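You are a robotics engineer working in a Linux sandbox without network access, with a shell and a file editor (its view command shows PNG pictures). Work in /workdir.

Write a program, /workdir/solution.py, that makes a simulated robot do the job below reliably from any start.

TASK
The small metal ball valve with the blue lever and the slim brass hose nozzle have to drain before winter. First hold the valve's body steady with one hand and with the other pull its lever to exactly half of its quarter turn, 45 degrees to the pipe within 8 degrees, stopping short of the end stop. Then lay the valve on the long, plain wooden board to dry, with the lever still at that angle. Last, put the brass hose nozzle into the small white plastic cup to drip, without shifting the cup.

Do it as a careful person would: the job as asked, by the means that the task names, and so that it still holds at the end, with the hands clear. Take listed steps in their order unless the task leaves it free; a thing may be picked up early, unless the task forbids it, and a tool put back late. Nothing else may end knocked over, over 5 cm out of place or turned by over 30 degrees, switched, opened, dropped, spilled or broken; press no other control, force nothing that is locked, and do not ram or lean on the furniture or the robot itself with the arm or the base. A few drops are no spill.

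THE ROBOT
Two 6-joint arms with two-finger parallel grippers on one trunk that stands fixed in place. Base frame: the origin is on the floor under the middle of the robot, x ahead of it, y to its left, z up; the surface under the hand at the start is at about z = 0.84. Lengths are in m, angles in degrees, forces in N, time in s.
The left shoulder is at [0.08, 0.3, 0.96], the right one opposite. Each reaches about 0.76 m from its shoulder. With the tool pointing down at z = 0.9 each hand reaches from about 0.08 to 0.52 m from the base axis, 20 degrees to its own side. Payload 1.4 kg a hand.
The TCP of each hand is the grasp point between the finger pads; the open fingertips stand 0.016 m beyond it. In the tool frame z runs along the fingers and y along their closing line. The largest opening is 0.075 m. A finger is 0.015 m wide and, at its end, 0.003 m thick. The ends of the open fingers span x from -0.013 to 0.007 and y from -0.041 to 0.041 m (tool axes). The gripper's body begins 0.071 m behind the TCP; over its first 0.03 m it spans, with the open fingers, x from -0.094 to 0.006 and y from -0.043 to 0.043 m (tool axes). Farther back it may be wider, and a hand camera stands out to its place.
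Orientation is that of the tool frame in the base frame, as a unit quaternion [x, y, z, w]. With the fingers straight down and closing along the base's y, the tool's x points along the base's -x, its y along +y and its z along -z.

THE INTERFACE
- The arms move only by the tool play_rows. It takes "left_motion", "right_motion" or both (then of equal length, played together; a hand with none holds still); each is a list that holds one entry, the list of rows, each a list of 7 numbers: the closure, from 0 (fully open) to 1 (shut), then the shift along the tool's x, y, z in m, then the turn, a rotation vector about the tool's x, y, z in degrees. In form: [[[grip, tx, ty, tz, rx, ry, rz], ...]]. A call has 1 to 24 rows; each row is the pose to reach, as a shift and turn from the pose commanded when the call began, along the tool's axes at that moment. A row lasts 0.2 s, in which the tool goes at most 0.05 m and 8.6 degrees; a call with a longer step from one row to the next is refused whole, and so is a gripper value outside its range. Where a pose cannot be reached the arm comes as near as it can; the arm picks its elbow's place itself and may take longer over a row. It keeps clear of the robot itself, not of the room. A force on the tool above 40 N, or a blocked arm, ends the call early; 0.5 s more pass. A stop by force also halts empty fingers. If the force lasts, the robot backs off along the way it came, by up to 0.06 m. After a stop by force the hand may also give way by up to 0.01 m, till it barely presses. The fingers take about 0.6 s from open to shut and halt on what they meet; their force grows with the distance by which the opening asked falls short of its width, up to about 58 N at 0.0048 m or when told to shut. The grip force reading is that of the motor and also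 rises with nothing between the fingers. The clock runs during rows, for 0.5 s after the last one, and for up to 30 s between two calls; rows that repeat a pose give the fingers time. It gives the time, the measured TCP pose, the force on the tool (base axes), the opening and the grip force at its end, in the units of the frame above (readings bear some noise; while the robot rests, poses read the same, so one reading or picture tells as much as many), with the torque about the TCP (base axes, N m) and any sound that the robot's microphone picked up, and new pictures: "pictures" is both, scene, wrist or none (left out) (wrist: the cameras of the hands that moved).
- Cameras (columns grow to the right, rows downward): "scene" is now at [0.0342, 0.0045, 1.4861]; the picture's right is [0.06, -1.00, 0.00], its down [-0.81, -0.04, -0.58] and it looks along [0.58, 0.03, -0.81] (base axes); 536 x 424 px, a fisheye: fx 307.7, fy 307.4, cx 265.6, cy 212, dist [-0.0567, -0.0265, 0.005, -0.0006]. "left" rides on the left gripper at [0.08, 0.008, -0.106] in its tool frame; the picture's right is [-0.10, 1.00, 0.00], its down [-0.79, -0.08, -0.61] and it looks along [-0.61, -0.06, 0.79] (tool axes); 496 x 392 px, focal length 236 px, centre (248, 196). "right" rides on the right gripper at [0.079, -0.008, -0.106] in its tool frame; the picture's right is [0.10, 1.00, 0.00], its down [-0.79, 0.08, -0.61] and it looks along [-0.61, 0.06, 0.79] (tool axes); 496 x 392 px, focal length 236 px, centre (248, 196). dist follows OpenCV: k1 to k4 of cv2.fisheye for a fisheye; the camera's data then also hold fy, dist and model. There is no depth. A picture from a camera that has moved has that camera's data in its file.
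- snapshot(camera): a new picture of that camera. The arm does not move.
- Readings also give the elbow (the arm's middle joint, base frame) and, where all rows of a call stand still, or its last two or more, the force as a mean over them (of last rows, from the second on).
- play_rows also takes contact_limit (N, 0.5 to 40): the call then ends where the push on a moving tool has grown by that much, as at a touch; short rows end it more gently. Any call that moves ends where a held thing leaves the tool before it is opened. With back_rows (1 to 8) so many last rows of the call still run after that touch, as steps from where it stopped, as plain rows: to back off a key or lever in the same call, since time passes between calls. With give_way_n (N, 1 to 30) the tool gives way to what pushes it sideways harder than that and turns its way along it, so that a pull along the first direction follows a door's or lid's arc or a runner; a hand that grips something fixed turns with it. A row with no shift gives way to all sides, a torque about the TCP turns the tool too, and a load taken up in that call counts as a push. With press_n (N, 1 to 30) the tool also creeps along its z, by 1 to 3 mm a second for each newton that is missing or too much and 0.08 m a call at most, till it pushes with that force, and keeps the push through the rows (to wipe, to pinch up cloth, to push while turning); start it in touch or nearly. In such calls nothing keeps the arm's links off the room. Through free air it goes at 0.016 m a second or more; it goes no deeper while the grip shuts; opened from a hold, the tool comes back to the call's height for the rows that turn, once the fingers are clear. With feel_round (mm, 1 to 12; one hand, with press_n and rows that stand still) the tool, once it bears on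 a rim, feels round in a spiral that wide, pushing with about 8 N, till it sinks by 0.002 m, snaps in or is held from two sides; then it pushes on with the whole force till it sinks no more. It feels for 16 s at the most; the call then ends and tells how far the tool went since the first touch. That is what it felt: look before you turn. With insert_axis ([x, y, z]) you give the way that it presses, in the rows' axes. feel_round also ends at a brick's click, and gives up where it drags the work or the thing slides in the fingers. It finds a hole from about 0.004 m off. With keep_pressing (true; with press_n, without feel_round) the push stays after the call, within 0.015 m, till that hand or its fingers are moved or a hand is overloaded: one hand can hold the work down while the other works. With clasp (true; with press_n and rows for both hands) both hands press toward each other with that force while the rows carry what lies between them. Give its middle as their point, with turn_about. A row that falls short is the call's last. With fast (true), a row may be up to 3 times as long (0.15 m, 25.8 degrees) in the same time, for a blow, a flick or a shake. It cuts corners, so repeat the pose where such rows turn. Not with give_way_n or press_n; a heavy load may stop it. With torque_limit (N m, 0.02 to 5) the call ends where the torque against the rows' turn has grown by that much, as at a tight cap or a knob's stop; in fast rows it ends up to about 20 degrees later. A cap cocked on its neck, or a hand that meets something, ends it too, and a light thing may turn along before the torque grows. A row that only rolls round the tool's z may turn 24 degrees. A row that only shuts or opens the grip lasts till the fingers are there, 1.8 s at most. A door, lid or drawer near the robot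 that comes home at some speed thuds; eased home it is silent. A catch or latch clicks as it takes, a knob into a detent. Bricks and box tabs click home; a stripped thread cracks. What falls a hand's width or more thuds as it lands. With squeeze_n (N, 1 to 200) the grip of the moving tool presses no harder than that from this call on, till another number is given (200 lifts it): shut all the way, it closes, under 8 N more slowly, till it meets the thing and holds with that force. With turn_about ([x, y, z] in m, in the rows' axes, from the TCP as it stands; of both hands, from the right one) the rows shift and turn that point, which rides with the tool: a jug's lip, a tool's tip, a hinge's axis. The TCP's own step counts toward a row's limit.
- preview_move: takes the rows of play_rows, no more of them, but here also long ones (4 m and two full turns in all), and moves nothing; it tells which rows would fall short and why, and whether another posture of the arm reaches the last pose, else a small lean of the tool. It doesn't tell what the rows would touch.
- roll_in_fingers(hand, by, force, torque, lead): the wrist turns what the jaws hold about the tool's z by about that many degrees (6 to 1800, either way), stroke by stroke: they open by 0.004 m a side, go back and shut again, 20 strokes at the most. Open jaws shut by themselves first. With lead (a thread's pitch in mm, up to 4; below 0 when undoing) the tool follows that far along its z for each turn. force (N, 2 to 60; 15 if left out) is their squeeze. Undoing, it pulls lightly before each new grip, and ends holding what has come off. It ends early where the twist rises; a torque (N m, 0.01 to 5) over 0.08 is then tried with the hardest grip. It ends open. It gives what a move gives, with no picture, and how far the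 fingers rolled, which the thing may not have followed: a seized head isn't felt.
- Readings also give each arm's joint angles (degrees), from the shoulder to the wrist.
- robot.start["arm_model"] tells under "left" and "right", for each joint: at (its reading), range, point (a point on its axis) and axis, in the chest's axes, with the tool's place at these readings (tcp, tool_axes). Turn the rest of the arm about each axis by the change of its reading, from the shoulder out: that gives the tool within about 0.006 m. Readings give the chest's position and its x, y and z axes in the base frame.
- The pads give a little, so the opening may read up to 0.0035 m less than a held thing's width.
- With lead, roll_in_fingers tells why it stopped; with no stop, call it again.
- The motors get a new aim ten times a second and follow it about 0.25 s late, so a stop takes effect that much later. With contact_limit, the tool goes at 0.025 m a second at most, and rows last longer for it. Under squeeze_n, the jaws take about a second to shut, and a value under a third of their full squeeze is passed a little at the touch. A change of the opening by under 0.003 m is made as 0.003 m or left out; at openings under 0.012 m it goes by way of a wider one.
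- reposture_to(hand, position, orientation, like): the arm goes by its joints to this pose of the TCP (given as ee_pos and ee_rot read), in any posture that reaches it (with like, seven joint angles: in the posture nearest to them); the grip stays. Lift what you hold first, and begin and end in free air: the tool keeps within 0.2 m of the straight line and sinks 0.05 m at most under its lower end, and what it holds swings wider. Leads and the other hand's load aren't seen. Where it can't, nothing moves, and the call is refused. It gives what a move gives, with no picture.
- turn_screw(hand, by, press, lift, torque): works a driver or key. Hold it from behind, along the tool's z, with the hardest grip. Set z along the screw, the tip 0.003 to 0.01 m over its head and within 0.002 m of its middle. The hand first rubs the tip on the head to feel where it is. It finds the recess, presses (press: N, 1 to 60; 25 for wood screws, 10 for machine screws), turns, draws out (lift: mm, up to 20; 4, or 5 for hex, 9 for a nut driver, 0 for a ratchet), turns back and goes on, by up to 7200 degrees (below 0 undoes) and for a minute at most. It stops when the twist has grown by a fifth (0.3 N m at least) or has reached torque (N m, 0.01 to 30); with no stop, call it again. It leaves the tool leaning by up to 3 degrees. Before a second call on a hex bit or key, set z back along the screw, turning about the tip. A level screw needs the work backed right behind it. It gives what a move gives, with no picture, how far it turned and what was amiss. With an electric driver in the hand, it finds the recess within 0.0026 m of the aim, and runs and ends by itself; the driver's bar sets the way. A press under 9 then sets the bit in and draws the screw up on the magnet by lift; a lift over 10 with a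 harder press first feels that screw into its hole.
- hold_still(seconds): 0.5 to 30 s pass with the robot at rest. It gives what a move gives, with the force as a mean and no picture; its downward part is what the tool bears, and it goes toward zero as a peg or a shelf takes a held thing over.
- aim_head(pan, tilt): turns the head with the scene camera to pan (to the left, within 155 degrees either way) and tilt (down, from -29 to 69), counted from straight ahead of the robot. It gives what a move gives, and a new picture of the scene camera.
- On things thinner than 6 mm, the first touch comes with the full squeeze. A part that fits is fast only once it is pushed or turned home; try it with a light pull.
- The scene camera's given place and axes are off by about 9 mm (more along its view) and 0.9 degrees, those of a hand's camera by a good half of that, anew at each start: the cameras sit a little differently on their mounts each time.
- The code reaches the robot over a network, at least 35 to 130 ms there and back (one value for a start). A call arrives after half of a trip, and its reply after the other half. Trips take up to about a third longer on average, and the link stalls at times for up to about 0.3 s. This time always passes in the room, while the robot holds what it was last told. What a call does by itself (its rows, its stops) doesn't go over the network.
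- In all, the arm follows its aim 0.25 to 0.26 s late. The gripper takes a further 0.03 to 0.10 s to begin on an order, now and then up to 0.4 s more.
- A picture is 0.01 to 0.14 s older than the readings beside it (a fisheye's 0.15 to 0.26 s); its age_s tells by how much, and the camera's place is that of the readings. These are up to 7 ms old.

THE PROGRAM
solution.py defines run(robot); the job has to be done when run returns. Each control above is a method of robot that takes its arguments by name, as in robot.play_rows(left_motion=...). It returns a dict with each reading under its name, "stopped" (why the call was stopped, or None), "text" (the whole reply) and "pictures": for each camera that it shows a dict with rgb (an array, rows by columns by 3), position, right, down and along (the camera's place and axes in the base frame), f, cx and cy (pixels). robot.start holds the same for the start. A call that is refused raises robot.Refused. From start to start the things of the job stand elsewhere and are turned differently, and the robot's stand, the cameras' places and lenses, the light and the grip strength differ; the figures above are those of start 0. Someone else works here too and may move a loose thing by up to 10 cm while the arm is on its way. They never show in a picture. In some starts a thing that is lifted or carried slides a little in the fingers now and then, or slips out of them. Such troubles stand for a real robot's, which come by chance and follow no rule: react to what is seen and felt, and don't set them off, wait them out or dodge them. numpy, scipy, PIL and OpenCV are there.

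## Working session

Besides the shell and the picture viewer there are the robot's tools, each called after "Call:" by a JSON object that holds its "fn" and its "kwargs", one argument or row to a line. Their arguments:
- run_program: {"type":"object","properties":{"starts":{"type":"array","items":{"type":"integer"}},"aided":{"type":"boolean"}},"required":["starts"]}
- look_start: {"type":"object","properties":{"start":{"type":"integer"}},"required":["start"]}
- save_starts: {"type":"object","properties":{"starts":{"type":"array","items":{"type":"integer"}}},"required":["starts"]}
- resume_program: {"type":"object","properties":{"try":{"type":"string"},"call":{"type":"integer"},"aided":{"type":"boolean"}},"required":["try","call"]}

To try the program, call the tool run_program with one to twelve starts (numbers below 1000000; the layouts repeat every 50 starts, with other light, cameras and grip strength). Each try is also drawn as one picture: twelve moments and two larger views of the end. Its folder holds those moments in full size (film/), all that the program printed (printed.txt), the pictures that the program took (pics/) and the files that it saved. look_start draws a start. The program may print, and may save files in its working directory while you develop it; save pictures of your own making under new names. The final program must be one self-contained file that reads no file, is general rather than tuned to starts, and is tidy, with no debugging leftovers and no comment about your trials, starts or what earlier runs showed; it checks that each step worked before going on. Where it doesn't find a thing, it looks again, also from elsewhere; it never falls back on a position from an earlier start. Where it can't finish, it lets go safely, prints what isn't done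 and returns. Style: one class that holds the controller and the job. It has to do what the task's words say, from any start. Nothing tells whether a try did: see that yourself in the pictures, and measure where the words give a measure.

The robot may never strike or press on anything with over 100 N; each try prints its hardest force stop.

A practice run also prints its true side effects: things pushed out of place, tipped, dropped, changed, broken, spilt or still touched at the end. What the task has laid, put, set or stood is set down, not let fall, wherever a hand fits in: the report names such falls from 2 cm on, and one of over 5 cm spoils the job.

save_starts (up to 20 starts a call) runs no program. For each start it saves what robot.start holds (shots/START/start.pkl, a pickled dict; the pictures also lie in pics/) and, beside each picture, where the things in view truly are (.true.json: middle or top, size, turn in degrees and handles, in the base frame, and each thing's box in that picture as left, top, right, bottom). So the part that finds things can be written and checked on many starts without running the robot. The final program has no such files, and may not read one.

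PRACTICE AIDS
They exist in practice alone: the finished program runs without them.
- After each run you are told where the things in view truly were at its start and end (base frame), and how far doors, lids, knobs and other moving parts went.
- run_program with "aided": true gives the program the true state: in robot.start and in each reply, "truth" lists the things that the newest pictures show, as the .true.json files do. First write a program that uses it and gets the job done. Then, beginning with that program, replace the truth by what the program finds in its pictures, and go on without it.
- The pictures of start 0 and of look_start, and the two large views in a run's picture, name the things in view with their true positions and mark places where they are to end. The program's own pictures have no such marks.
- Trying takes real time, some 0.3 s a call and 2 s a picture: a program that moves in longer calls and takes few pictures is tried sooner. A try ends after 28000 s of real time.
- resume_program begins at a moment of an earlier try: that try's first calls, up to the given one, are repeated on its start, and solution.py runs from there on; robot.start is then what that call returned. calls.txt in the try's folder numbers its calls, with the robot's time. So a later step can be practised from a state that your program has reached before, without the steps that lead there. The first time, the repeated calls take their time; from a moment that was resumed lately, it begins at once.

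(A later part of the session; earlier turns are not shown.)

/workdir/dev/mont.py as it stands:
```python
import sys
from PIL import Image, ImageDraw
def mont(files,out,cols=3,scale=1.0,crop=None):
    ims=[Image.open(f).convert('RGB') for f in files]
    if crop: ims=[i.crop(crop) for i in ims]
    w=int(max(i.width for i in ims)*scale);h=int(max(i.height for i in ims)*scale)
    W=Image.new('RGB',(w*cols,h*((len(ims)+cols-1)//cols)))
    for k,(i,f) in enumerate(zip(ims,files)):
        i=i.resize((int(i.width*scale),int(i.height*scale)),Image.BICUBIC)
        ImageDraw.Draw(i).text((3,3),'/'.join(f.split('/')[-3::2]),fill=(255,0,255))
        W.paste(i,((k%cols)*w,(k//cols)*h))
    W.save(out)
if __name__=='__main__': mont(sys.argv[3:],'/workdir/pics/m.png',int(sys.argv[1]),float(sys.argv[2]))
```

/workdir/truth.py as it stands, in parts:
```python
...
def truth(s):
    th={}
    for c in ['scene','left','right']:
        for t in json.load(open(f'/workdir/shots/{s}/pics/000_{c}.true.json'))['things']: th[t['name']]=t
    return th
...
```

Call:
{"fn": "run_program", "kwargs": {
  "starts": [20],
  "aided": true
}}

```text
start 20: the program ran to its end; ended at 150 s after 148 calls; force stops 0; side effects: none; picture: runs/009_start20/film.png
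truly, at the start (base frame, m): ball valve middle [0.513, -0.108, 0.862], turned 55.0 degrees; ball valve lever middle [0.522, -0.096, 0.888], turned to 0.0 degrees (shut 90.0, open 0.0); oak shelf board middle [0.471, 0.032, 0.85], turned -173.0 degrees; hose nozzle middle [0.664, -0.053, 0.882], turned -99.0 degrees; mixing cup middle [0.621, 0.173, 0.873], turned 57.0 degrees; chore list middle [0.585, -0.28, 0.84], its own corners [[0.634, -0.206, 0.84], [0.524, -0.215, 0.84], [0.536, -0.355, 0.84], [0.646, -0.345, 0.84]], 100% lying open; trailer hubcap middle [0.49, -0.55, 0.853], turned -90.0 degrees; wheel cloth middle [0.727, -0.447, 0.843], its own corners [[0.796, -0.522, 0.844], [0.799, -0.383, 0.843], [0.661, -0.375, 0.845], [0.658, -0.514, 0.843]], 100% lying open; tin of paste wax middle [0.78, -0.26, 0.853], turned 90.0 degrees; waxing brush middle [0.743, 0.107, 0.882], turned 90.0 degrees; sanding block middle [0.79, -0.1, 0.855], turned 90.0 degrees
truly, at the end (base frame, m): ball valve middle [0.573, -0.139, 0.862], turned 72.0 degrees; ball valve lever middle [0.578, -0.125, 0.888], turned to 0.0 degrees (shut 90.0, open 0.0); oak shelf board middle [0.471, 0.032, 0.85], turned -173.0 degrees; hose nozzle middle [0.664, -0.053, 0.882], turned -99.0 degrees; mixing cup middle [0.621, 0.173, 0.873], turned 57.0 degrees; chore list middle [0.585, -0.28, 0.84], its own corners [[0.634, -0.206, 0.84], [0.524, -0.215, 0.84], [0.536, -0.355, 0.84], [0.646, -0.345, 0.84]], 100% lying open; waxing brush middle [0.743, 0.107, 0.882], turned 90.0 degrees; sanding block middle [0.79, -0.1, 0.855], turned 90.0 degrees; tin of paste wax middle [0.78, -0.26, 0.853], turned 90.0 degrees
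truly, parts that move: ball valve lever turns from 90 (shut) to 0 (open) degrees: 0 at the start, 0 to 0 on the way, 0 at the end
 [-5.2  1.9 -0.3]
see 0.21 [-16.3  -3.4  -8.7] [-5.  -3.7  1.1]
see 0.19 [-44.3  28.1   3.1] [-1.4  2.2  1.7]
see 0.19 [-8.7 -0.8 -2. ] [-1.4 -4.8 -0.5]
33 56 66: at [32.8 -7.6 48.4] w 0.0 M 0.03 0.07 0.05 0.07 0.09 0.07 lever 0.0
see 0.18 [  3.6 -18.4  15.8] [ 3.4  3.7 -1.4]
see 0.22 [ 26.8 -24.2 -16.9] [ 0.5 -2.7  3.6]
33 60 66: at [ 60.1 -14.3  84.8] w 0.0 M 0.02 0.07 0.05 0.02 0.09 0.05 lever 0.0
see 0.23 [-19.6   6.1  -6.1] [-2.1 -4.3 -1. ]
see 0.19 [ 18.2 -21.1   2.6] [-0.6  3.5  0.9]
33 64 66: at [55.5  7.7 80.5] w 0.0 M 0.04 0.07 0.07 0.07 0.00 0.12 lever 0.0
SHORT ['left hand out of reach, approached as far as the arm can: row 12 (row 12: joint 4 at its end (1 is at the shoulder); short by 0.004 m and 3.0 degrees)']
see 0.18 [-2.3  3.7 16.6] [-3.   0.5 -2.4]
see 0.21 [-16.6  16.9   2.1] [-0.9  2.3  0.8]
33 68 66: at [15.7 -1.9 50.2] w 0.0187 M 0.19 0.37 0.25 0.38 0.46 0.86 lever 0.0
see 0.24 [-13.5 -10.8 -12.3] [ 0.8 -2.5  1.8]
SHORT ['left hand out of reach, approached as far as the arm can: row 1 (row 1: joint 4 at its end (1 is at the shoulder); short by 0.007 m and 1.0 degrees)']
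see 0.23 [ -7.9   3.6 -11.4] [ 2.5 -2.3 -4.2]
40 56 66: at [ 33.6 -18.4  47.6] w 0.0 M 0.02 0.04 0.06 0.05 0.09 0.06 lever 0.0
SHORT ['left hand out of reach, approached as far as the arm can: row 12 (row 12: joint 4 at its end (1 is at the shoulder); short by 0.004 m and 4.0 degrees)']
see 0.22 [  7.8 -11.3   8.3] [1.4 3.3 0.1]
see 0.24 [  7.1 -19.5  -7.4] [ 2.  -4.6 -2.8]
38 56 80: at [ 56.2 -12.3  58.7] w 0.0 M 0.06 0.10 0.11 0.08 0.11 0.04 lever 0.0
see 0.22 [  9.8 -32.   11.9] [-4.7  2.4  1. ]
SHORT ['left hand out of reach, approached as far as the arm can: row 1 (row 1: the arm would meet the other arm; short by 0.025 m and 6.0 degrees)']
see 0.25 [ 18.9  -9.7 -15.5] [ 6.3  0.6 -0.5]
SHORT ['left hand out of reach, approached as far as the arm can: row 2 (row 2: the arm would meet the other arm; short by 0.001 m and 5.0 degrees)']
SHORT ['left hand out of reach, approached as far as the arm can: row 2 (row 2: the arm would meet the other arm; short by 0.001 m and 5.0 degrees)']
SHORT ['left hand out of reach, approached as far as the arm can: row 2 (row 2: the arm would meet the other arm; short by 0.001 m and 5.0 degrees)']
38 60 80: at [ 56.9 -14.   51.5] w 0.0 M 0.04 0.06 0.05 0.05 0.04 0.07 lever 0.0
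SHORT ['left hand out of reach, approached as far as the arm can: row 7 (row 7: joint 4 at its end (1 is at the shoulder); short by 0.003 m and 4.0 degrees)']
```

```bash
cd /workdir; ls; ls dev runs; cat dev/vis0.py
```

```text
dev
pics
runs
shots
solution.py
start0
tab.py
truth.py
dev:
e1.py
e2.py
e3.py
e4.py
e5.py
lib0.py
mont.py
t1.py
t2.py
t3.py
t4.py
t5.py
vis0.py

runs:
002_start1
005_start6
006_start20
007_start20
008_start0
008_start25
009_start20
import numpy as np, cv2
from scipy.spatial import ConvexHull
from scipy.spatial.transform import Rotation as Rot
from scipy.ndimage import map_coordinates

def frame(p=(0,0,0),R=None):
    T=np.eye(4); T[:3,3]=p
    if R is not None: T[:3,:3]=R
    return T
def spin(axis,deg): return frame(R=Rot.from_euler(axis,deg,degrees=True).as_matrix())
def apply(T,p): return np.asarray(p)@np.swapaxes(T[...,:3,:3],-1,-2)+T[...,None,:3,3] if T.ndim>2 else np.asarray(p)@T[:3,:3].T+T[:3,3]
def cam_pose(pic): return frame(pic['position'],Rot.from_matrix(np.column_stack([pic['right'],pic['down'],pic['along']])).as_matrix())
def project(pic,c):
    z=np.maximum(c[...,2],1e-3); x,y=c[...,0]/z,c[...,1]/z
    if 'dist' in pic:
        r=np.maximum(np.hypot(x,y),1e-9); t=np.arctan(r)
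        k=t*(1+sum(d*t**(2*i+2) for i,d in enumerate(pic['dist'])))/r
        x,y=x*k,y*k
    return np.stack([pic['f']*x+pic['cx']-.5,pic.get('fy',pic['f'])*y+pic['cy']-.5],-1)
def lathe(profile,sides=24,along_x=False,z=0):
    a=np.arange(sides)*2*np.pi/sides
    p=np.array([[r*np.sin(t),r*np.cos(t),s] for s,r in profile for t in a])
    return (p[:,[2,0,1]]+[0,0,z] if along_x else p)
def box(x,y,z): return np.array([[a,b,c] for a in x for b in y for c in z],float)
def build(parts,step=2.5):
    rows=[];planes=[]
    for k,(pts,kind) in enumerate(parts):
        h=ConvexHull(pts); eq=h.equations
        planes.append(np.unique(eq.round(5),axis=0)*[1,1,1,.001])
        for i,nb in enumerate(h.neighbors):
            for m,j in enumerate(nb):
                if j>i and eq[i,:3]@eq[j,:3]<.9995:
                    a,b=pts[np.delete(h.simplices[i],m)]; L=np.linalg.norm(b-a); n=max(1,round(L/step))
                    for t in (np.arange(n)+.5)/n: rows.append([*(a+t*(b-a))/1000,*(b-a)/L,*eq[i,:3],*eq[j,:3],k,kind,L/n])
    r=np.array(rows)
    return dict(p=r[:,:3],t=r[:,3:6],n1=r[:,6:9],n2=r[:,9:12],part=r[:,12].astype(int),kind=r[:,13].astype(int),len=r[:,14],planes=planes)
def hidden(planes,p,eye,slack=0.0003):
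    out=np.zeros(len(p),bool)
    for pl in planes:
        d0=p@pl[:,:3].T+pl[:,3]+slack; den=(eye-p)@pl[:,:3].T
        t=-d0/np.where(np.abs(den)<1e-12,1e-12,den)
        out|=np.where(den<0,t,0).max(1).clip(0)<np.where(den>=0,t,1).min(1).clip(max=1)
    return out
def contour(model,T):
    eye=np.linalg.inv(T)[:3,3]; v=eye-model['p']
    f1,f2=(v*model['n1']).sum(1)>0,(v*model['n2']).sum(1)>0
    sharp=(model['n1']*model['n2']).sum(1)<.7
    i=np.flatnonzero((f1!=f2)|(sharp&f1))
    i=i[~hidden(model['planes'],model['p'][i],eye)]
    return i,(f1!=f2)[i]
def draw(img,pic,model,T,k=1,col=(255,0,255)):
    i,s=contour(model,T); u=(project(pic,apply(T,model['p'][i]))+.5)*k
    for q in u: cv2.circle(img,(int(q[0]*16),int(q[1]*16)),20,col,-1,cv2.LINE_AA,4)
    return img
def sleeve(x0,x1,w,z0,z1,ang=0):
    a=np.radians(np.arange(-90,91,15))
    o=[(x0,-w),(x0,w)]+[(x1-w+w*np.cos(t),w*np.sin(t)) for t in a]
    return apply(spin('z',-ang),np.array([[x,y,z] for x,y in o for z in (z0,z1)]))
def valve(ang=0,zc=17,hr=15.3,h0=17.5,br=17,s0=15,s1=42.5,sw=8.75,sz=52,st=1.3,nz=51.3):
    return [(sleeve(s0,s1,sw,sz-st,sz+st,ang),1),
      (lathe([(h0,hr),(42.5,hr)],6,True,zc),0),(lathe([(-h0,hr),(-42.5,hr)],6,True,zc),0),
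      (lathe([(-h0,12.5),(-7,br),(7,br),(h0,12.5)],24,True,zc),0),
      (lathe([(30,6.8),(43.5,6.8)],16),0),(lathe([(45.5,5.5),(nz,5.5)],12),0)]
TINT=np.array([[0,0,0],[0,0,-1.],[0,.7,.7],[0,0,-1.]])
def prepare(pic,blur=.7):
    lab=cv2.cvtColor(pic['rgb'].astype(np.float32)/255,cv2.COLOR_RGB2Lab)
    s=cv2.GaussianBlur(lab,(0,0),blur)
    pic['lab']=s; pic['gx']=cv2.Sobel(s,-1,1,0,scale=1/8); pic['gy']=cv2.Sobel(s,-1,0,1,scale=1/8)
    return pic
def sample(img,u):
    m=u.reshape(-1,u.shape[-2],2).astype(np.float32)
    return cv2.remap(img,m,None,cv2.INTER_LINEAR).reshape(u.shape[:-1]+img.shape[2:])
def outline(pic,model,T):
    i,rim=contour(model,T)
    c=apply(T,model['p'][i]); u=project(pic,c)
    t=project(pic,apply(T,model['p'][i]+model['t'][i]*.001))-u
    L=np.linalg.norm(t,axis=1); n=t[:,::-1]*[1,-1]/np.maximum(L,1e-9)[:,None]
    o=project(pic,apply(T,model['p'][i]+(model['n1'][i]+model['n2'][i])*.0005))-u
    n*=np.where((o*n).sum(1)<0,-1,1)[:,None]
    kind=model['kind'][i]; w=L*model['len'][i]*np.where(kind>0,np.where(rim,2.5,0),1)
    k=w>0
    return model['p'][i][k],u[k],n[k],kind[k],w[k]
def response(pic,u,n,kind,floor=3.):
    gx,gy=sample(pic['gx'],u),sample(pic['gy'],u)
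    gn=gx*n[...,:1]+gy*n[...,1:]; gt=gx*n[...,1:]-gy*n[...,:1]
    tint=TINT[kind]
    a=np.where(kind>0,-(gn*tint).sum(-1),np.linalg.norm(gn,axis=-1))
    b=np.where(kind>0,(gt*tint).sum(-1),np.linalg.norm(gt,axis=-1))
    return np.maximum(a,0),a*np.abs(a)/(a*a+4*b*b+floor**2)
def refine(pic,model,T,T0=None,sig=(.02,.02,.02,4,4,30),reach=(6,4,3,2,1.5,1.2),mid=(0,0,.025)):
    T0=T if T0 is None else T0
    W=1/np.r_[sig[:3],np.radians(sig[3:])]; mid=np.array(mid)
    for r in reach:
        p,u,n,kind,w=outline(pic,model,T)
        s=np.linspace(-2*r,2*r,25)
        a,q=response(pic,u+s[:,None,None]*n,n,kind)
        e=np.sqrt(a)*np.maximum(q,0)*np.exp(-.5*(s/r)**2)[:,None]
        peak=(a>=np.roll(a,1,0))&(a>np.roll(a,-1,0)); peak[[0,-1]]=False
        j=(e*peak).argmax(0).clip(1,23); m=np.arange(len(u))
        l,c,h=a[j-1,m],a[j,m],a[j+1,m]
        d=s[j]+(s[1]-s[0])*np.clip(.5*(l-h)/np.minimum(l-2*c+h,-1e-6),-.5,.5)
        wt=w*np.maximum(q[j,m],0)*peak[j,m]/12
        J=np.stack([((project(pic,apply(T,p+dp*1e-4))-u)*n).sum(1)*1e4 for dp in [*np.eye(3),*(np.cross(ax,p-mid) for ax in np.eye(3))]],1)
        D=np.linalg.inv(T0)@T; off=np.r_[apply(D,mid)-mid,Rot.from_matrix(D[:3,:3]).as_rotvec()]
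        x=np.zeros(6)
        for it in range(5):
            ww=wt/(1+((d-J@x)/(r*.5))**2)/(r*.5)**2
            x=np.linalg.solve(J.T@(J*ww[:,None])+np.diag(W*W),J.T@(ww*d)-W*W*off)
        T=T@frame(mid+x[:3],Rot.from_rotvec(x[3:]).as_matrix())@frame(-mid)
    p,u,n,kind,w=outline(pic,model,T)
    a,q=response(pic,u,n,kind)
    return T,(q*w).sum()/w.sum(),(np.sqrt(a)*q*w).sum()/w.sum()
```

```bash
cd /workdir; cat dev/lib0.py; cat dev/e5.py; cat truth.py; cat runs/009_start20/printed.txt | head -60
```

```text
import numpy as np, cv2, pickle
from scipy.spatial.transform import Rotation as Rot

SIDE = {"left": 1.0, "right": -1.0}
LIM = np.array([[-140,140],[-88,118],[2,175],[-88,88],[-88,88],[-118,118]],float)
def ik(hand, p, R):
    """p (...,3), R (...,3,3) -> joints (az, q2, q3, q4, lateral, roll) in deg, reach margin in m"""
    p=np.asarray(p,float); R=np.asarray(R,float)
    x,z=R[...,0],R[...,2]
    w=p-0.1663*z-0.044*x-np.array([0.06,0.3*SIDE[hand],0.96])
    az=np.arctan2(w[...,1],w[...,0])
    o=np.stack([np.cos(az),np.sin(az),0*az],-1); s=np.stack([-np.sin(az),np.cos(az),0*az],-1)
    lat=np.arcsin(np.clip((z*s).sum(-1),-1,1))
    pitch=np.arctan2((z*o).sum(-1),z[...,2])%(2*np.pi)
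    r=np.hypot(w[...,0],w[...,1])-0.02-0.074*np.sin(pitch); h=w[...,2]-0.074*np.cos(pitch)
    d=np.hypot(r,h); a,b=0.264,0.2522
    bend=np.arccos(np.clip((d*d-a*a-b*b)/(2*a*b),-1,1))
    q2=np.arctan2(r,h)-np.arctan2(b*np.sin(bend),a+b*np.cos(bend))
    q3=bend+np.radians(13.75); q4=pitch-q2-q3
    x0=o*np.cos(pitch)[...,None]-np.array([0,0,1.])*np.sin(pitch)[...,None]
    y0=np.cross(z,x0)
    roll=np.arctan2((x*y0).sum(-1),(x*x0).sum(-1))
    return np.degrees(np.stack([az,q2,q3,q4,lat,roll],-1)), a+b-d
def margin(hand,p,R):
    q,m=ik(hand,p,R)
    return np.minimum(q-LIM[:,0],LIM[:,1]-q).min(-1), m
def tool(yaw,tilt=0,roll=0):
    """fingers down, leaning outward by tilt toward heading yaw, then rolled about own z"""
    return (Rot.from_euler('z',yaw,degrees=True)*Rot.from_euler('y',180-tilt,degrees=True)*Rot.from_euler('z',roll,degrees=True)).as_matrix()


def rv(R): return Rot.from_matrix(R[:3,:3]).as_rotvec(degrees=True)
def TT(p,yaw,tilt=0,roll=0): return frame(p,tool(yaw,tilt,roll))
inv=np.linalg.inv
from scipy import ndimage as ni
def tips(pic,T):
    out=[]
    g=pic['lab'][...,0]
    for y in (-.039,.039):
        u,v=project(pic,apply(inv(T),[.004,y,.016])).round().astype(int)
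        w=g[v-22:v+45,u-40:u+41]; bg=np.median(w[:10]); 
        big=cv2.resize(w,None,fx=4,fy=4,interpolation=cv2.INTER_CUBIC)
        lab,n=ni.label(big<(bg+15)/2)
        if not n: return None
        k=np.bincount(lab[-8:].ravel(),minlength=2)[1:].argmax()+1
        r,c=np.nonzero(lab==k)
        if r.min()<8 or bg<55: return None
        m=r<r.min()+8
        out.append([(c[m].mean()+.5)/4-.5+u-40,r.min()/4-.5+v-22])
    return np.array(out)
class Bot:
    def __init__(s,robot):
        s.r=robot; s.last=robot.start; s.grip={'left':0.,'right':0.}; s.log=[]; s.off={}
        s.cmd={h:s.pose(h) for h in SIDE}
    def pose(s,h):
        return frame(s.last[h+'_ee_pos'],Rot.from_quat(s.last[h+'_ee_rot']).as_matrix())
    def play(s,paths,grip=None,step=0.04,turn=7.5,rest=0,**kw):
        """paths: hand -> list of commanded poses"""
        dense={}
        for h,ps in paths.items():
            if grip is not None: s.grip[h]=grip
            o=[];A=s.cmd[h]
            for B in ps:
                D=inv(A)@B; w=rv(D)
                n=int(max(1,np.ceil(np.linalg.norm(D[:3,3])/step),np.ceil(np.linalg.norm(w)/turn)))
                o+=[A@frame(D[:3,3]*k/n,Rot.from_rotvec(w*k/n,degrees=True).as_matrix()) for k in range(1,n+1)]; A=B
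            dense[h]=o
        n=max(map(len,dense.values()))+rest
        for h in dense: dense[h]+=[dense[h][-1]]*(n-len(dense[h]))
        for i in range(0,n,24):
            a={}
            for h,o in dense.items():
                a[h+'_motion']=[[[float(v) for v in (s.grip[h],*(inv(s.cmd[h])@B)[:3,3],*rv(inv(s.cmd[h])@B))] for B in o[i:i+24]]]
            s.last=s.r.play_rows(**a,**kw)
            for h,o in dense.items(): s.cmd[h]=o[i:i+24][-1]
            if 'short' in s.last['text']: print('SHORT',[l for l in s.last['text'].split('\n') if 'short' in l])
            if s.last['stopped']:
                print('STOPPED',s.last['stopped'],s.last['text'][:300])
                for h in dense: s.cmd[h]=s.pose(h)
                break
    def rep(s,h,T,tag=''):
        P=s.pose(h)
        print(tag,h[0],'err',np.round((P-T)[:3,3]*1000,1),np.round(rv(P@inv(T)),1),'lag',np.round((P-s.cmd[h])[:3,3]*1000,1),np.round(rv(P@inv(s.cmd[h])),1),'F',s.last[h+'_wrist_force'],s.last[h+'_moment'],'w',s.last[h+'_gripper_width'],s.last[h+'_gripper_force'])
    def go(s,h,T,n=0,tag='',**kw):
        s.play({h:[T]},**kw); s.rep(h,T,tag)
        for i in range(n): s.fix(h,T)
    def fix(s,h,T,gain=1.):
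        P=s.pose(h); C=s.cmd[h]
        s.play({h:[frame(C[:3,3]+gain*(T-P)[:3,3],Rot.from_rotvec(gain*rv(T@inv(P)),degrees=True).as_matrix()@C[:3,:3])]}); s.rep(h,T,'  fix')
    def snap(s,c,name=None):
        r=s.r.snapshot(camera=c); s.log.append((name,c,r,{k:v for k,v in s.last.items() if k!='pictures'}))
        s.truth={t['name']:t for t in r.get('truth',[])}
        pic=prepare(dict(r['pictures'][c]))
        if c in s.off: pic['position']=pic['position']+s.pose(c)[:3,:3]@s.off[c]
        return pic
    def calib(s,h):
        s.off.pop(h,None); pic=s.snap(h); T=inv(s.pose(h))@cam_pose(pic); t=tips(pic,T)
        if t is None: print('no tips'); return
        r=np.c_[(t-[pic['cx']-.5,pic['cy']-.5])/pic['f'],[1,1]]@T[:3,:3].T; r/=np.linalg.norm(r,axis=1)[:,None]
        A=[np.eye(3)-np.outer(v,v) for v in r]
        o=np.linalg.solve(sum(A),sum(a@[.0049,y,.016] for a,y in zip(A,(-.0396,.0396))))
        s.off[h]=o-T[:3,3]; print('calib',h,(s.off[h]*1000).round(1))
    def save(s): pickle.dump(s.log,open('log.pkl','wb'))
    def see(s,h,W,ang=0):
        pic=s.snap(h); M=build(valve(ang)); T0=inv(cam_pose(pic))@W
        c=[refine(pic,M,T0@frame([dx,dy,0]),T0,sig=(.02,.02,.02,4,4,6),reach=(10,8,6,4,3,2,1.5)) for dx in (-.01,0,.01) for dy in (-.01,0,.01)]
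        T,sc,_=max(c,key=lambda r:r[1]); V=cam_pose(pic)@T
        im=cv2.resize(pic['rgb'],None,fx=2,fy=2,interpolation=cv2.INTER_CUBIC); draw(im,pic,M,T,2)
        cv2.imwrite(f'fit{len(s.log):02d}.png',im[...,::-1])
        print('see',round(sc,2),((apply(V,[0,0,.02])-apply(W,[0,0,.02]))*1000).round(1),rv(V@inv(W)).round(1))
        return V
    def tv(s):
        v=s.truth.get('ball valve'); l=s.truth.get('ball valve lever')
        print('   TRUE',v and (v['centre'],v['yaw'],v['tilt']),l and l['now'])
        return v and frame(np.array(v['centre'])-[0,0,.022])@spin('z',v['yaw'])

def run(robot):
    b=Bot(robot); rep=b.rep; b.rep=lambda *a:None
    b.last=robot.aim_head(pan=0,tilt=50); b.snap('scene'); W=b.tv()
    b.calib('right')
    b.play({h:[frame([0,0,.1])@b.pose(h)] for h in SIDE})
    b.go('left',TT([.40,.12,1.0],-30,10)); b.calib('left'); b.go('left',TT([.33,.25,1.05],-20,30))
    G=TT([-.031,0,.021],0,40)
    b.go('right',frame([0,0,.05])@W@G@frame([0,0,-.05]))
    V=b.see('right',W)
    b.go('right',V@G@frame([0,0,-.02]),n=1)
    V=b.see('right',V)
    b.go('right',V@G,n=1)
    b.play({'right':[b.cmd['right']]},grip=1,rest=4)
    b.go('right',frame([0,0,.10])@b.cmd['right'])
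    H=frame([.45,.03,.985],Rot.from_euler('ZYX',[87,-5,-78],degrees=True).as_matrix())
    b.go('right',H@G,n=1); b.last=robot.aim_head(pan=0,tilt=50)
    b.go('left',H@TT([.033,0,.056],0,-66)@frame([0,0,-.07]),n=1)
    V=b.see('left',H)
    for x,z,t in ((33,56,66),(33,60,66),(33,64,66),(33,68,66),(40,56,66),(38,56,80),(38,60,80)):
        L=TT([x/1000,0,z/1000],0,-t)
        b.go('left',V@L@frame([0,0,-.03]),n=1,grip=.45)
        V=b.see('left',V)
        b.go('left',V@L,n=2)
        b.play({'left':[b.cmd['left']]},grip=1,rest=4)
        V=b.see('left',V); b.snap('scene'); D=inv(V)@b.pose('left')
        o=f"{x} {z} {t}: at {(D[:3,3]*1000).round(1)} w {b.last['left_gripper_width']} M"
        C=b.cmd['left']
        for a in (5,10,15,20,25,30):
            b.play({'left':[V@spin('z',-a)@inv(V)@C]},turn=4); o+=f" {-np.dot(b.last['left_moment'],V[:3,2])*-1:.2f}"
        b.snap('scene'); print(o,'lever',b.truth['ball valve lever']['now'])
        b.play({'left':[V@spin('z',4)@inv(V)@C,C]},turn=3)
        b.play({'left':[b.cmd['left']]},grip=.45,rest=4)
    b.save()
import json,pickle,glob,numpy as np
def truth(s):
    th={}
    for c in ['scene','left','right']:
        for t in json.load(open(f'/workdir/shots/{s}/pics/000_{c}.true.json'))['things']: th[t['name']]=t
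    return th
def start(s): return pickle.load(open(f'/workdir/shots/{s}/start.pkl','rb'))
if __name__=='__main__':
  names=set()
  for s in range(50):
    th=truth(s); names|=set(th)
    o=f'{s:2d} '
    for n in ['ball valve','hose nozzle','mixing cup','oak shelf board']:
        if n not in th: o+=' --- |'; continue
        t=th[n];x,y,z=t['centre']
        rl=np.hypot(x-.06,y-.3);rr=np.hypot(x-.06,y+.3)
        o+=f"{x:.3f} {y:6.3f} "+(f"{t['yaw']:5.0f} " if n[0] in 'bo' else '')+f"L{rl:.2f} R{rr:.2f} "+('' if t['tilt']==0 else 'TILT')+'|'
    print(o, [round(v,3) for n in ['ball valve','hose nozzle','mixing cup','oak shelf board'] if n in th for v in th[n]['size']]!=[0.085, 0.034, 0.044,0.028, 0.028, 0.085,0.067, 0.067, 0.066,0.22,0.1,0.02], th.get('ball valve',{}).get('foot_top_z'))
  print(names)
   TRUE ([0.513, -0.108, 0.862], 55.0, 0) 0.0
calib right [ 2.   2.9 -2. ]
calib left [-1.2 -5.6  1.7]
see 0.53 [ -1.   -1.8 -13.5] [-3.7  2.1 -0.1]
see 0.19 [-1.4  8.6 -4.7] [-5.2  1.9 -0.3]
see 0.21 [-16.3  -3.4  -8.7] [-5.  -3.7  1.1]
see 0.19 [-44.3  28.1   3.1] [-1.4  2.2  1.7]
see 0.19 [-8.7 -0.8 -2. ] [-1.4 -4.8 -0.5]
33 56 66: at [32.8 -7.6 48.4] w 0.0 M 0.03 0.07 0.05 0.07 0.09 0.07 lever 0.0
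see 0.18 [  3.6 -18.4  15.8] [ 3.4  3.7 -1.4]
see 0.22 [ 26.8 -24.2 -16.9] [ 0.5 -2.7  3.6]
33 60 66: at [ 60.1 -14.3  84.8] w 0.0 M 0.02 0.07 0.05 0.02 0.09 0.05 lever 0.0
see 0.23 [-19.6   6.1  -6.1] [-2.1 -4.3 -1. ]
see 0.19 [ 18.2 -21.1   2.6] [-0.6  3.5  0.9]
33 64 66: at [55.5  7.7 80.5] w 0.0 M 0.04 0.07 0.07 0.07 0.00 0.12 lever 0.0
SHORT ['left hand out of reach, approached as far as the arm can: row 12 (row 12: joint 4 at its end (1 is at the shoulder); short by 0.004 m and 3.0 degrees)']
see 0.18 [-2.3  3.7 16.6] [-3.   0.5 -2.4]
see 0.21 [-16.6  16.9   2.1] [-0.9  2.3  0.8]
33 68 66: at [15.7 -1.9 50.2] w 0.0187 M 0.19 0.37 0.25 0.38 0.46 0.86 lever 0.0
see 0.24 [-13.5 -10.8 -12.3] [ 0.8 -2.5  1.8]
SHORT ['left hand out of reach, approached as far as the arm can: row 1 (row 1: joint 4 at its end (1 is at the shoulder); short by 0.007 m and 1.0 degrees)']
see 0.23 [ -7.9   3.6 -11.4] [ 2.5 -2.3 -4.2]
40 56 66: at [ 33.6 -18.4  47.6] w 0.0 M 0.02 0.04 0.06 0.05 0.09 0.06 lever 0.0
SHORT ['left hand out of reach, approached as far as the arm can: row 12 (row 12: joint 4 at its end (1 is at the shoulder); short by 0.004 m and 4.0 degrees)']
see 0.22 [  7.8 -11.3   8.3] [1.4 3.3 0.1]
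see 0.24 [  7.1 -19.5  -7.4] [ 2.  -4.6 -2.8]
38 56 80: at [ 56.2 -12.3  58.7] w 0.0 M 0.06 0.10 0.11 0.08 0.11 0.04 lever 0.0
see 0.22 [  9.8 -32.   11.9] [-4.7  2.4  1. ]
SHORT ['left hand out of reach, approached as far as the arm can: row 1 (row 1: the arm would meet the other arm; short by 0.025 m and 6.0 degrees)']
see 0.25 [ 18.9  -9.7 -15.5] [ 6.3  0.6 -0.5]
SHORT ['left hand out of reach, approached as far as the arm can: row 2 (row 2: the arm would meet the other arm; short by 0.001 m and 5.0 degrees)']
SHORT ['left hand out of reach, approached as far as the arm can: row 2 (row 2: the arm would meet the other arm; short by 0.001 m and 5.0 degrees)']
SHORT ['left hand out of reach, approached as far as the arm can: row 2 (row 2: the arm would meet the other arm; short by 0.001 m and 5.0 degrees)']
38 60 80: at [ 56.9 -14.   51.5] w 0.0 M 0.04 0.06 0.05 0.05 0.04 0.07 lever 0.0
SHORT ['left hand out of reach, approached as far as the arm can: row 7 (row 7: joint 4 at its end (1 is at the shoulder); short by 0.003 m and 4.0 degrees)']
```

```bash
cd /workdir; ls runs/009_start20 runs/009_start20/pics | head -70; python3 dev/mont.py 2 0.6 runs/009_start20/fit04.png runs/009_start20/fit05.png; head -12 runs/009_start20/calls.txt | cut -c1-200
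```

```text
runs/009_start20:
calls.txt
film
film.png
fit04.png
fit05.png
fit06.png
fit07.png
fit08.png
fit11.png
fit12.png
fit15.png
fit16.png
fit19.png
fit20.png
fit23.png
fit24.png
fit27.png
fit28.png
fit31.png
fit32.png
log.pkl
pics
printed.txt
solution.py

runs/009_start20/pics:
000_left.json
000_left.png
000_right.json
000_right.png
000_scene.json
000_scene.png
001_scene.json
001_scene.png
002_scene.json
002_scene.png
003_right.json
003_right.png
006_left.json
006_left.png
010_right.json
010_right.png
013_right.json
013_right.png
021_scene.json
021_scene.png
024_left.json
024_left.png
028_left.json
028_left.png
033_left.json
033_left.png
034_scene.json
034_scene.png
042_scene.json
042_scene.png
048_left.json
048_left.png
054_left.json
054_left.png
055_scene.json
055_scene.png
063_scene.json
063_scene.png
069_left.json
069_left.png
075_left.json
075_left.png
076_scene.json
1 1.2 s aim_head
2 1.3 s snapshot
3 1.5 s snapshot
4 2.8 s play_rows
5 4.3 s play_rows
6 4.4 s snapshot
7 5.7 s play_rows
8 8.2 s play_rows
9 8.2 s snapshot
10 9.7 s play_rows
11 10.4 s play_rows
12 10.5 s snapshot
```

View /workdir/pics/m.png

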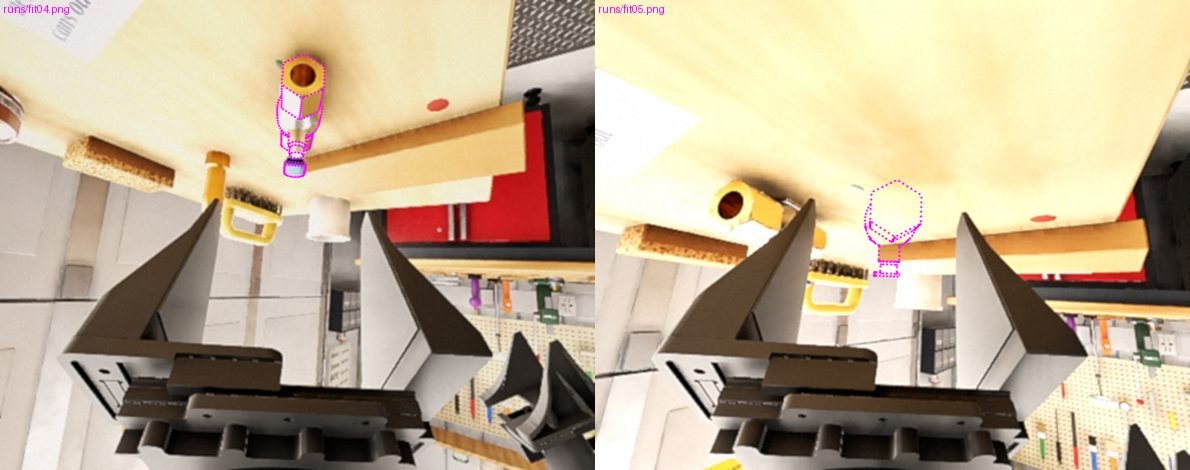

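```bash
cd /workdir; cat > dev/lay.py <<'E'
import sys; sys.path.insert(0,'/workdir')
from truth import *
import cv2
tiles=[]
for s in range(50):
    th=truth(s); im=np.full((190,190,3),255,np.uint8); k=300
    P=lambda p:(int((0.34-p[1])*k*16),int((0.88-p[0])*k*16))
    for n,t in th.items():
        if 'centre' not in t or 'size' not in t: continue
        c=np.array(t['centre'][:2]); a=np.radians(t.get('yaw',0) or 0); u=np.array([np.cos(a),np.sin(a)]); v=np.array([-u[1],u[0]])
        if t['centre'][2]<.8 or t['size'][0]>.5: continue
        col={'ball valve':(200,0,0),'hose nozzle':(0,140,255),'mixing cup':(0,160,0),'oak shelf board':(40,80,140)}.get(n,(170,170,170))
        if n in('hose nozzle','mixing cup'): cv2.circle(im,P(c),int(t['size'][0]/2*k*16),col,-1,16,4)
        else: cv2.polylines(im,[np.array([P(c+i*u*t['size'][0]/2+j*v*t['size'][1]/2) for i,j in((1,1),(1,-1),(-1,-1),(-1,1))])],True,col,1,16,4)
        if n=='ball valve': cv2.line(im,P(c),P(c+u*.045),(255,0,0),3,16,4); d=c-[.06,-.3]; lab=f"{s} r{np.hypot(*d):.2f} f{(t['yaw']-np.degrees(np.arctan2(d[1],d[0]))+180)%360-180:.0f}"
    cv2.putText(im,lab,(3,183),0,.45,(0,0,0),1,16); cv2.rectangle(im,(0,0),(189,189),(0,0,0)); tiles.append(im)
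tiles+=[tiles[0]*0]*6
cv2.imwrite('pics/m.png',np.vstack([np.hstack(tiles[i:i+8]) for i in range(0,56,8)]))
th=truth(0)
for n,t in th.items(): print(n,{k:v for k,v in t.items() if k not in('name','box')})
E
python3 dev/lay.py
```

```text
ball valve {'centre': [0.577, -0.099, 0.862], 'size': [0.085, 0.034, 0.044], 'yaw': -89.0, 'tilt': 0, 'foot_top_z': [0.84, 0.884]}
ball valve lever {'centre': [0.577, -0.114, 0.888], 'handles': [[0.577, -0.129, 0.891]], 'moves': 'turns', 'axis': [0.0, 0.0, -1.0], 'pivot': [0.577, -0.099, 0.885], 'now': 0.0, 'shut_open': [90.0, 0.0]}
oak shelf board {'centre': [0.432, -0.077, 0.85], 'size': [0.22, 0.1, 0.02], 'yaw': -127.0, 'tilt': 0, 'foot_top_z': [0.84, 0.86]}
hose nozzle {'centre': [0.578, 0.022, 0.882], 'size': [0.028, 0.028, 0.085], 'yaw': -46.0, 'tilt': 0, 'foot_top_z': [0.84, 0.925]}
mixing cup {'centre': [0.571, 0.13, 0.873], 'size': [0.067, 0.067, 0.066], 'yaw': -45.0, 'tilt': 0, 'foot_top_z': [0.84, 0.906]}
chore list {'centre': [0.535, -0.28, 0.84], 'corners': [[0.474, -0.215, 0.84], [0.486, -0.355, 0.84], [0.596, -0.345, 0.84], [0.584, -0.206, 0.84]], 'top_z': 0.841, 'own_corners': [[0.584, -0.206, 0.84], [0.474, -0.215, 0.84], [0.486, -0.355, 0.84], [0.596, -0.345, 0.84]], 'lies_open': 1.0}
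trailer hubcap {'centre': [0.44, -0.55, 0.853], 'size': [0.164, 0.164, 0.026], 'yaw': -90.0, 'tilt': 0, 'foot_top_z': [0.84, 0.866]}
wheel cloth {'centre': [0.677, -0.447, 0.843], 'corners': [[0.608, -0.514, 0.843], [0.746, -0.522, 0.844], [0.749, -0.383, 0.843], [0.611, -0.375, 0.845]], 'top_z': 0.846, 'own_corners': [[0.746, -0.522, 0.844], [0.749, -0.383, 0.843], [0.611, -0.375, 0.845], [0.608, -0.514, 0.843]], 'lies_open': 1.0}
tin of paste wax {'centre': [0.73, -0.26, 0.853], 'size': [0.104, 0.104, 0.027], 'yaw': 90.0, 'tilt': 0, 'foot_top_z': [0.84, 0.867]}
sanding block {'centre': [0.74, -0.1, 0.855], 'size': [0.11, 0.062, 0.03], 'yaw': 90.0, 'tilt': 0, 'foot_top_z': [0.84, 0.87]}
waxing brush {'centre': [0.72, 0.06, 0.882], 'size': [0.163, 0.063, 0.084], 'yaw': 90.0, 'tilt': 0, 'foot_top_z': [0.84, 0.924], 'handles': [[0.72, 0.05, 0.915]]}
```

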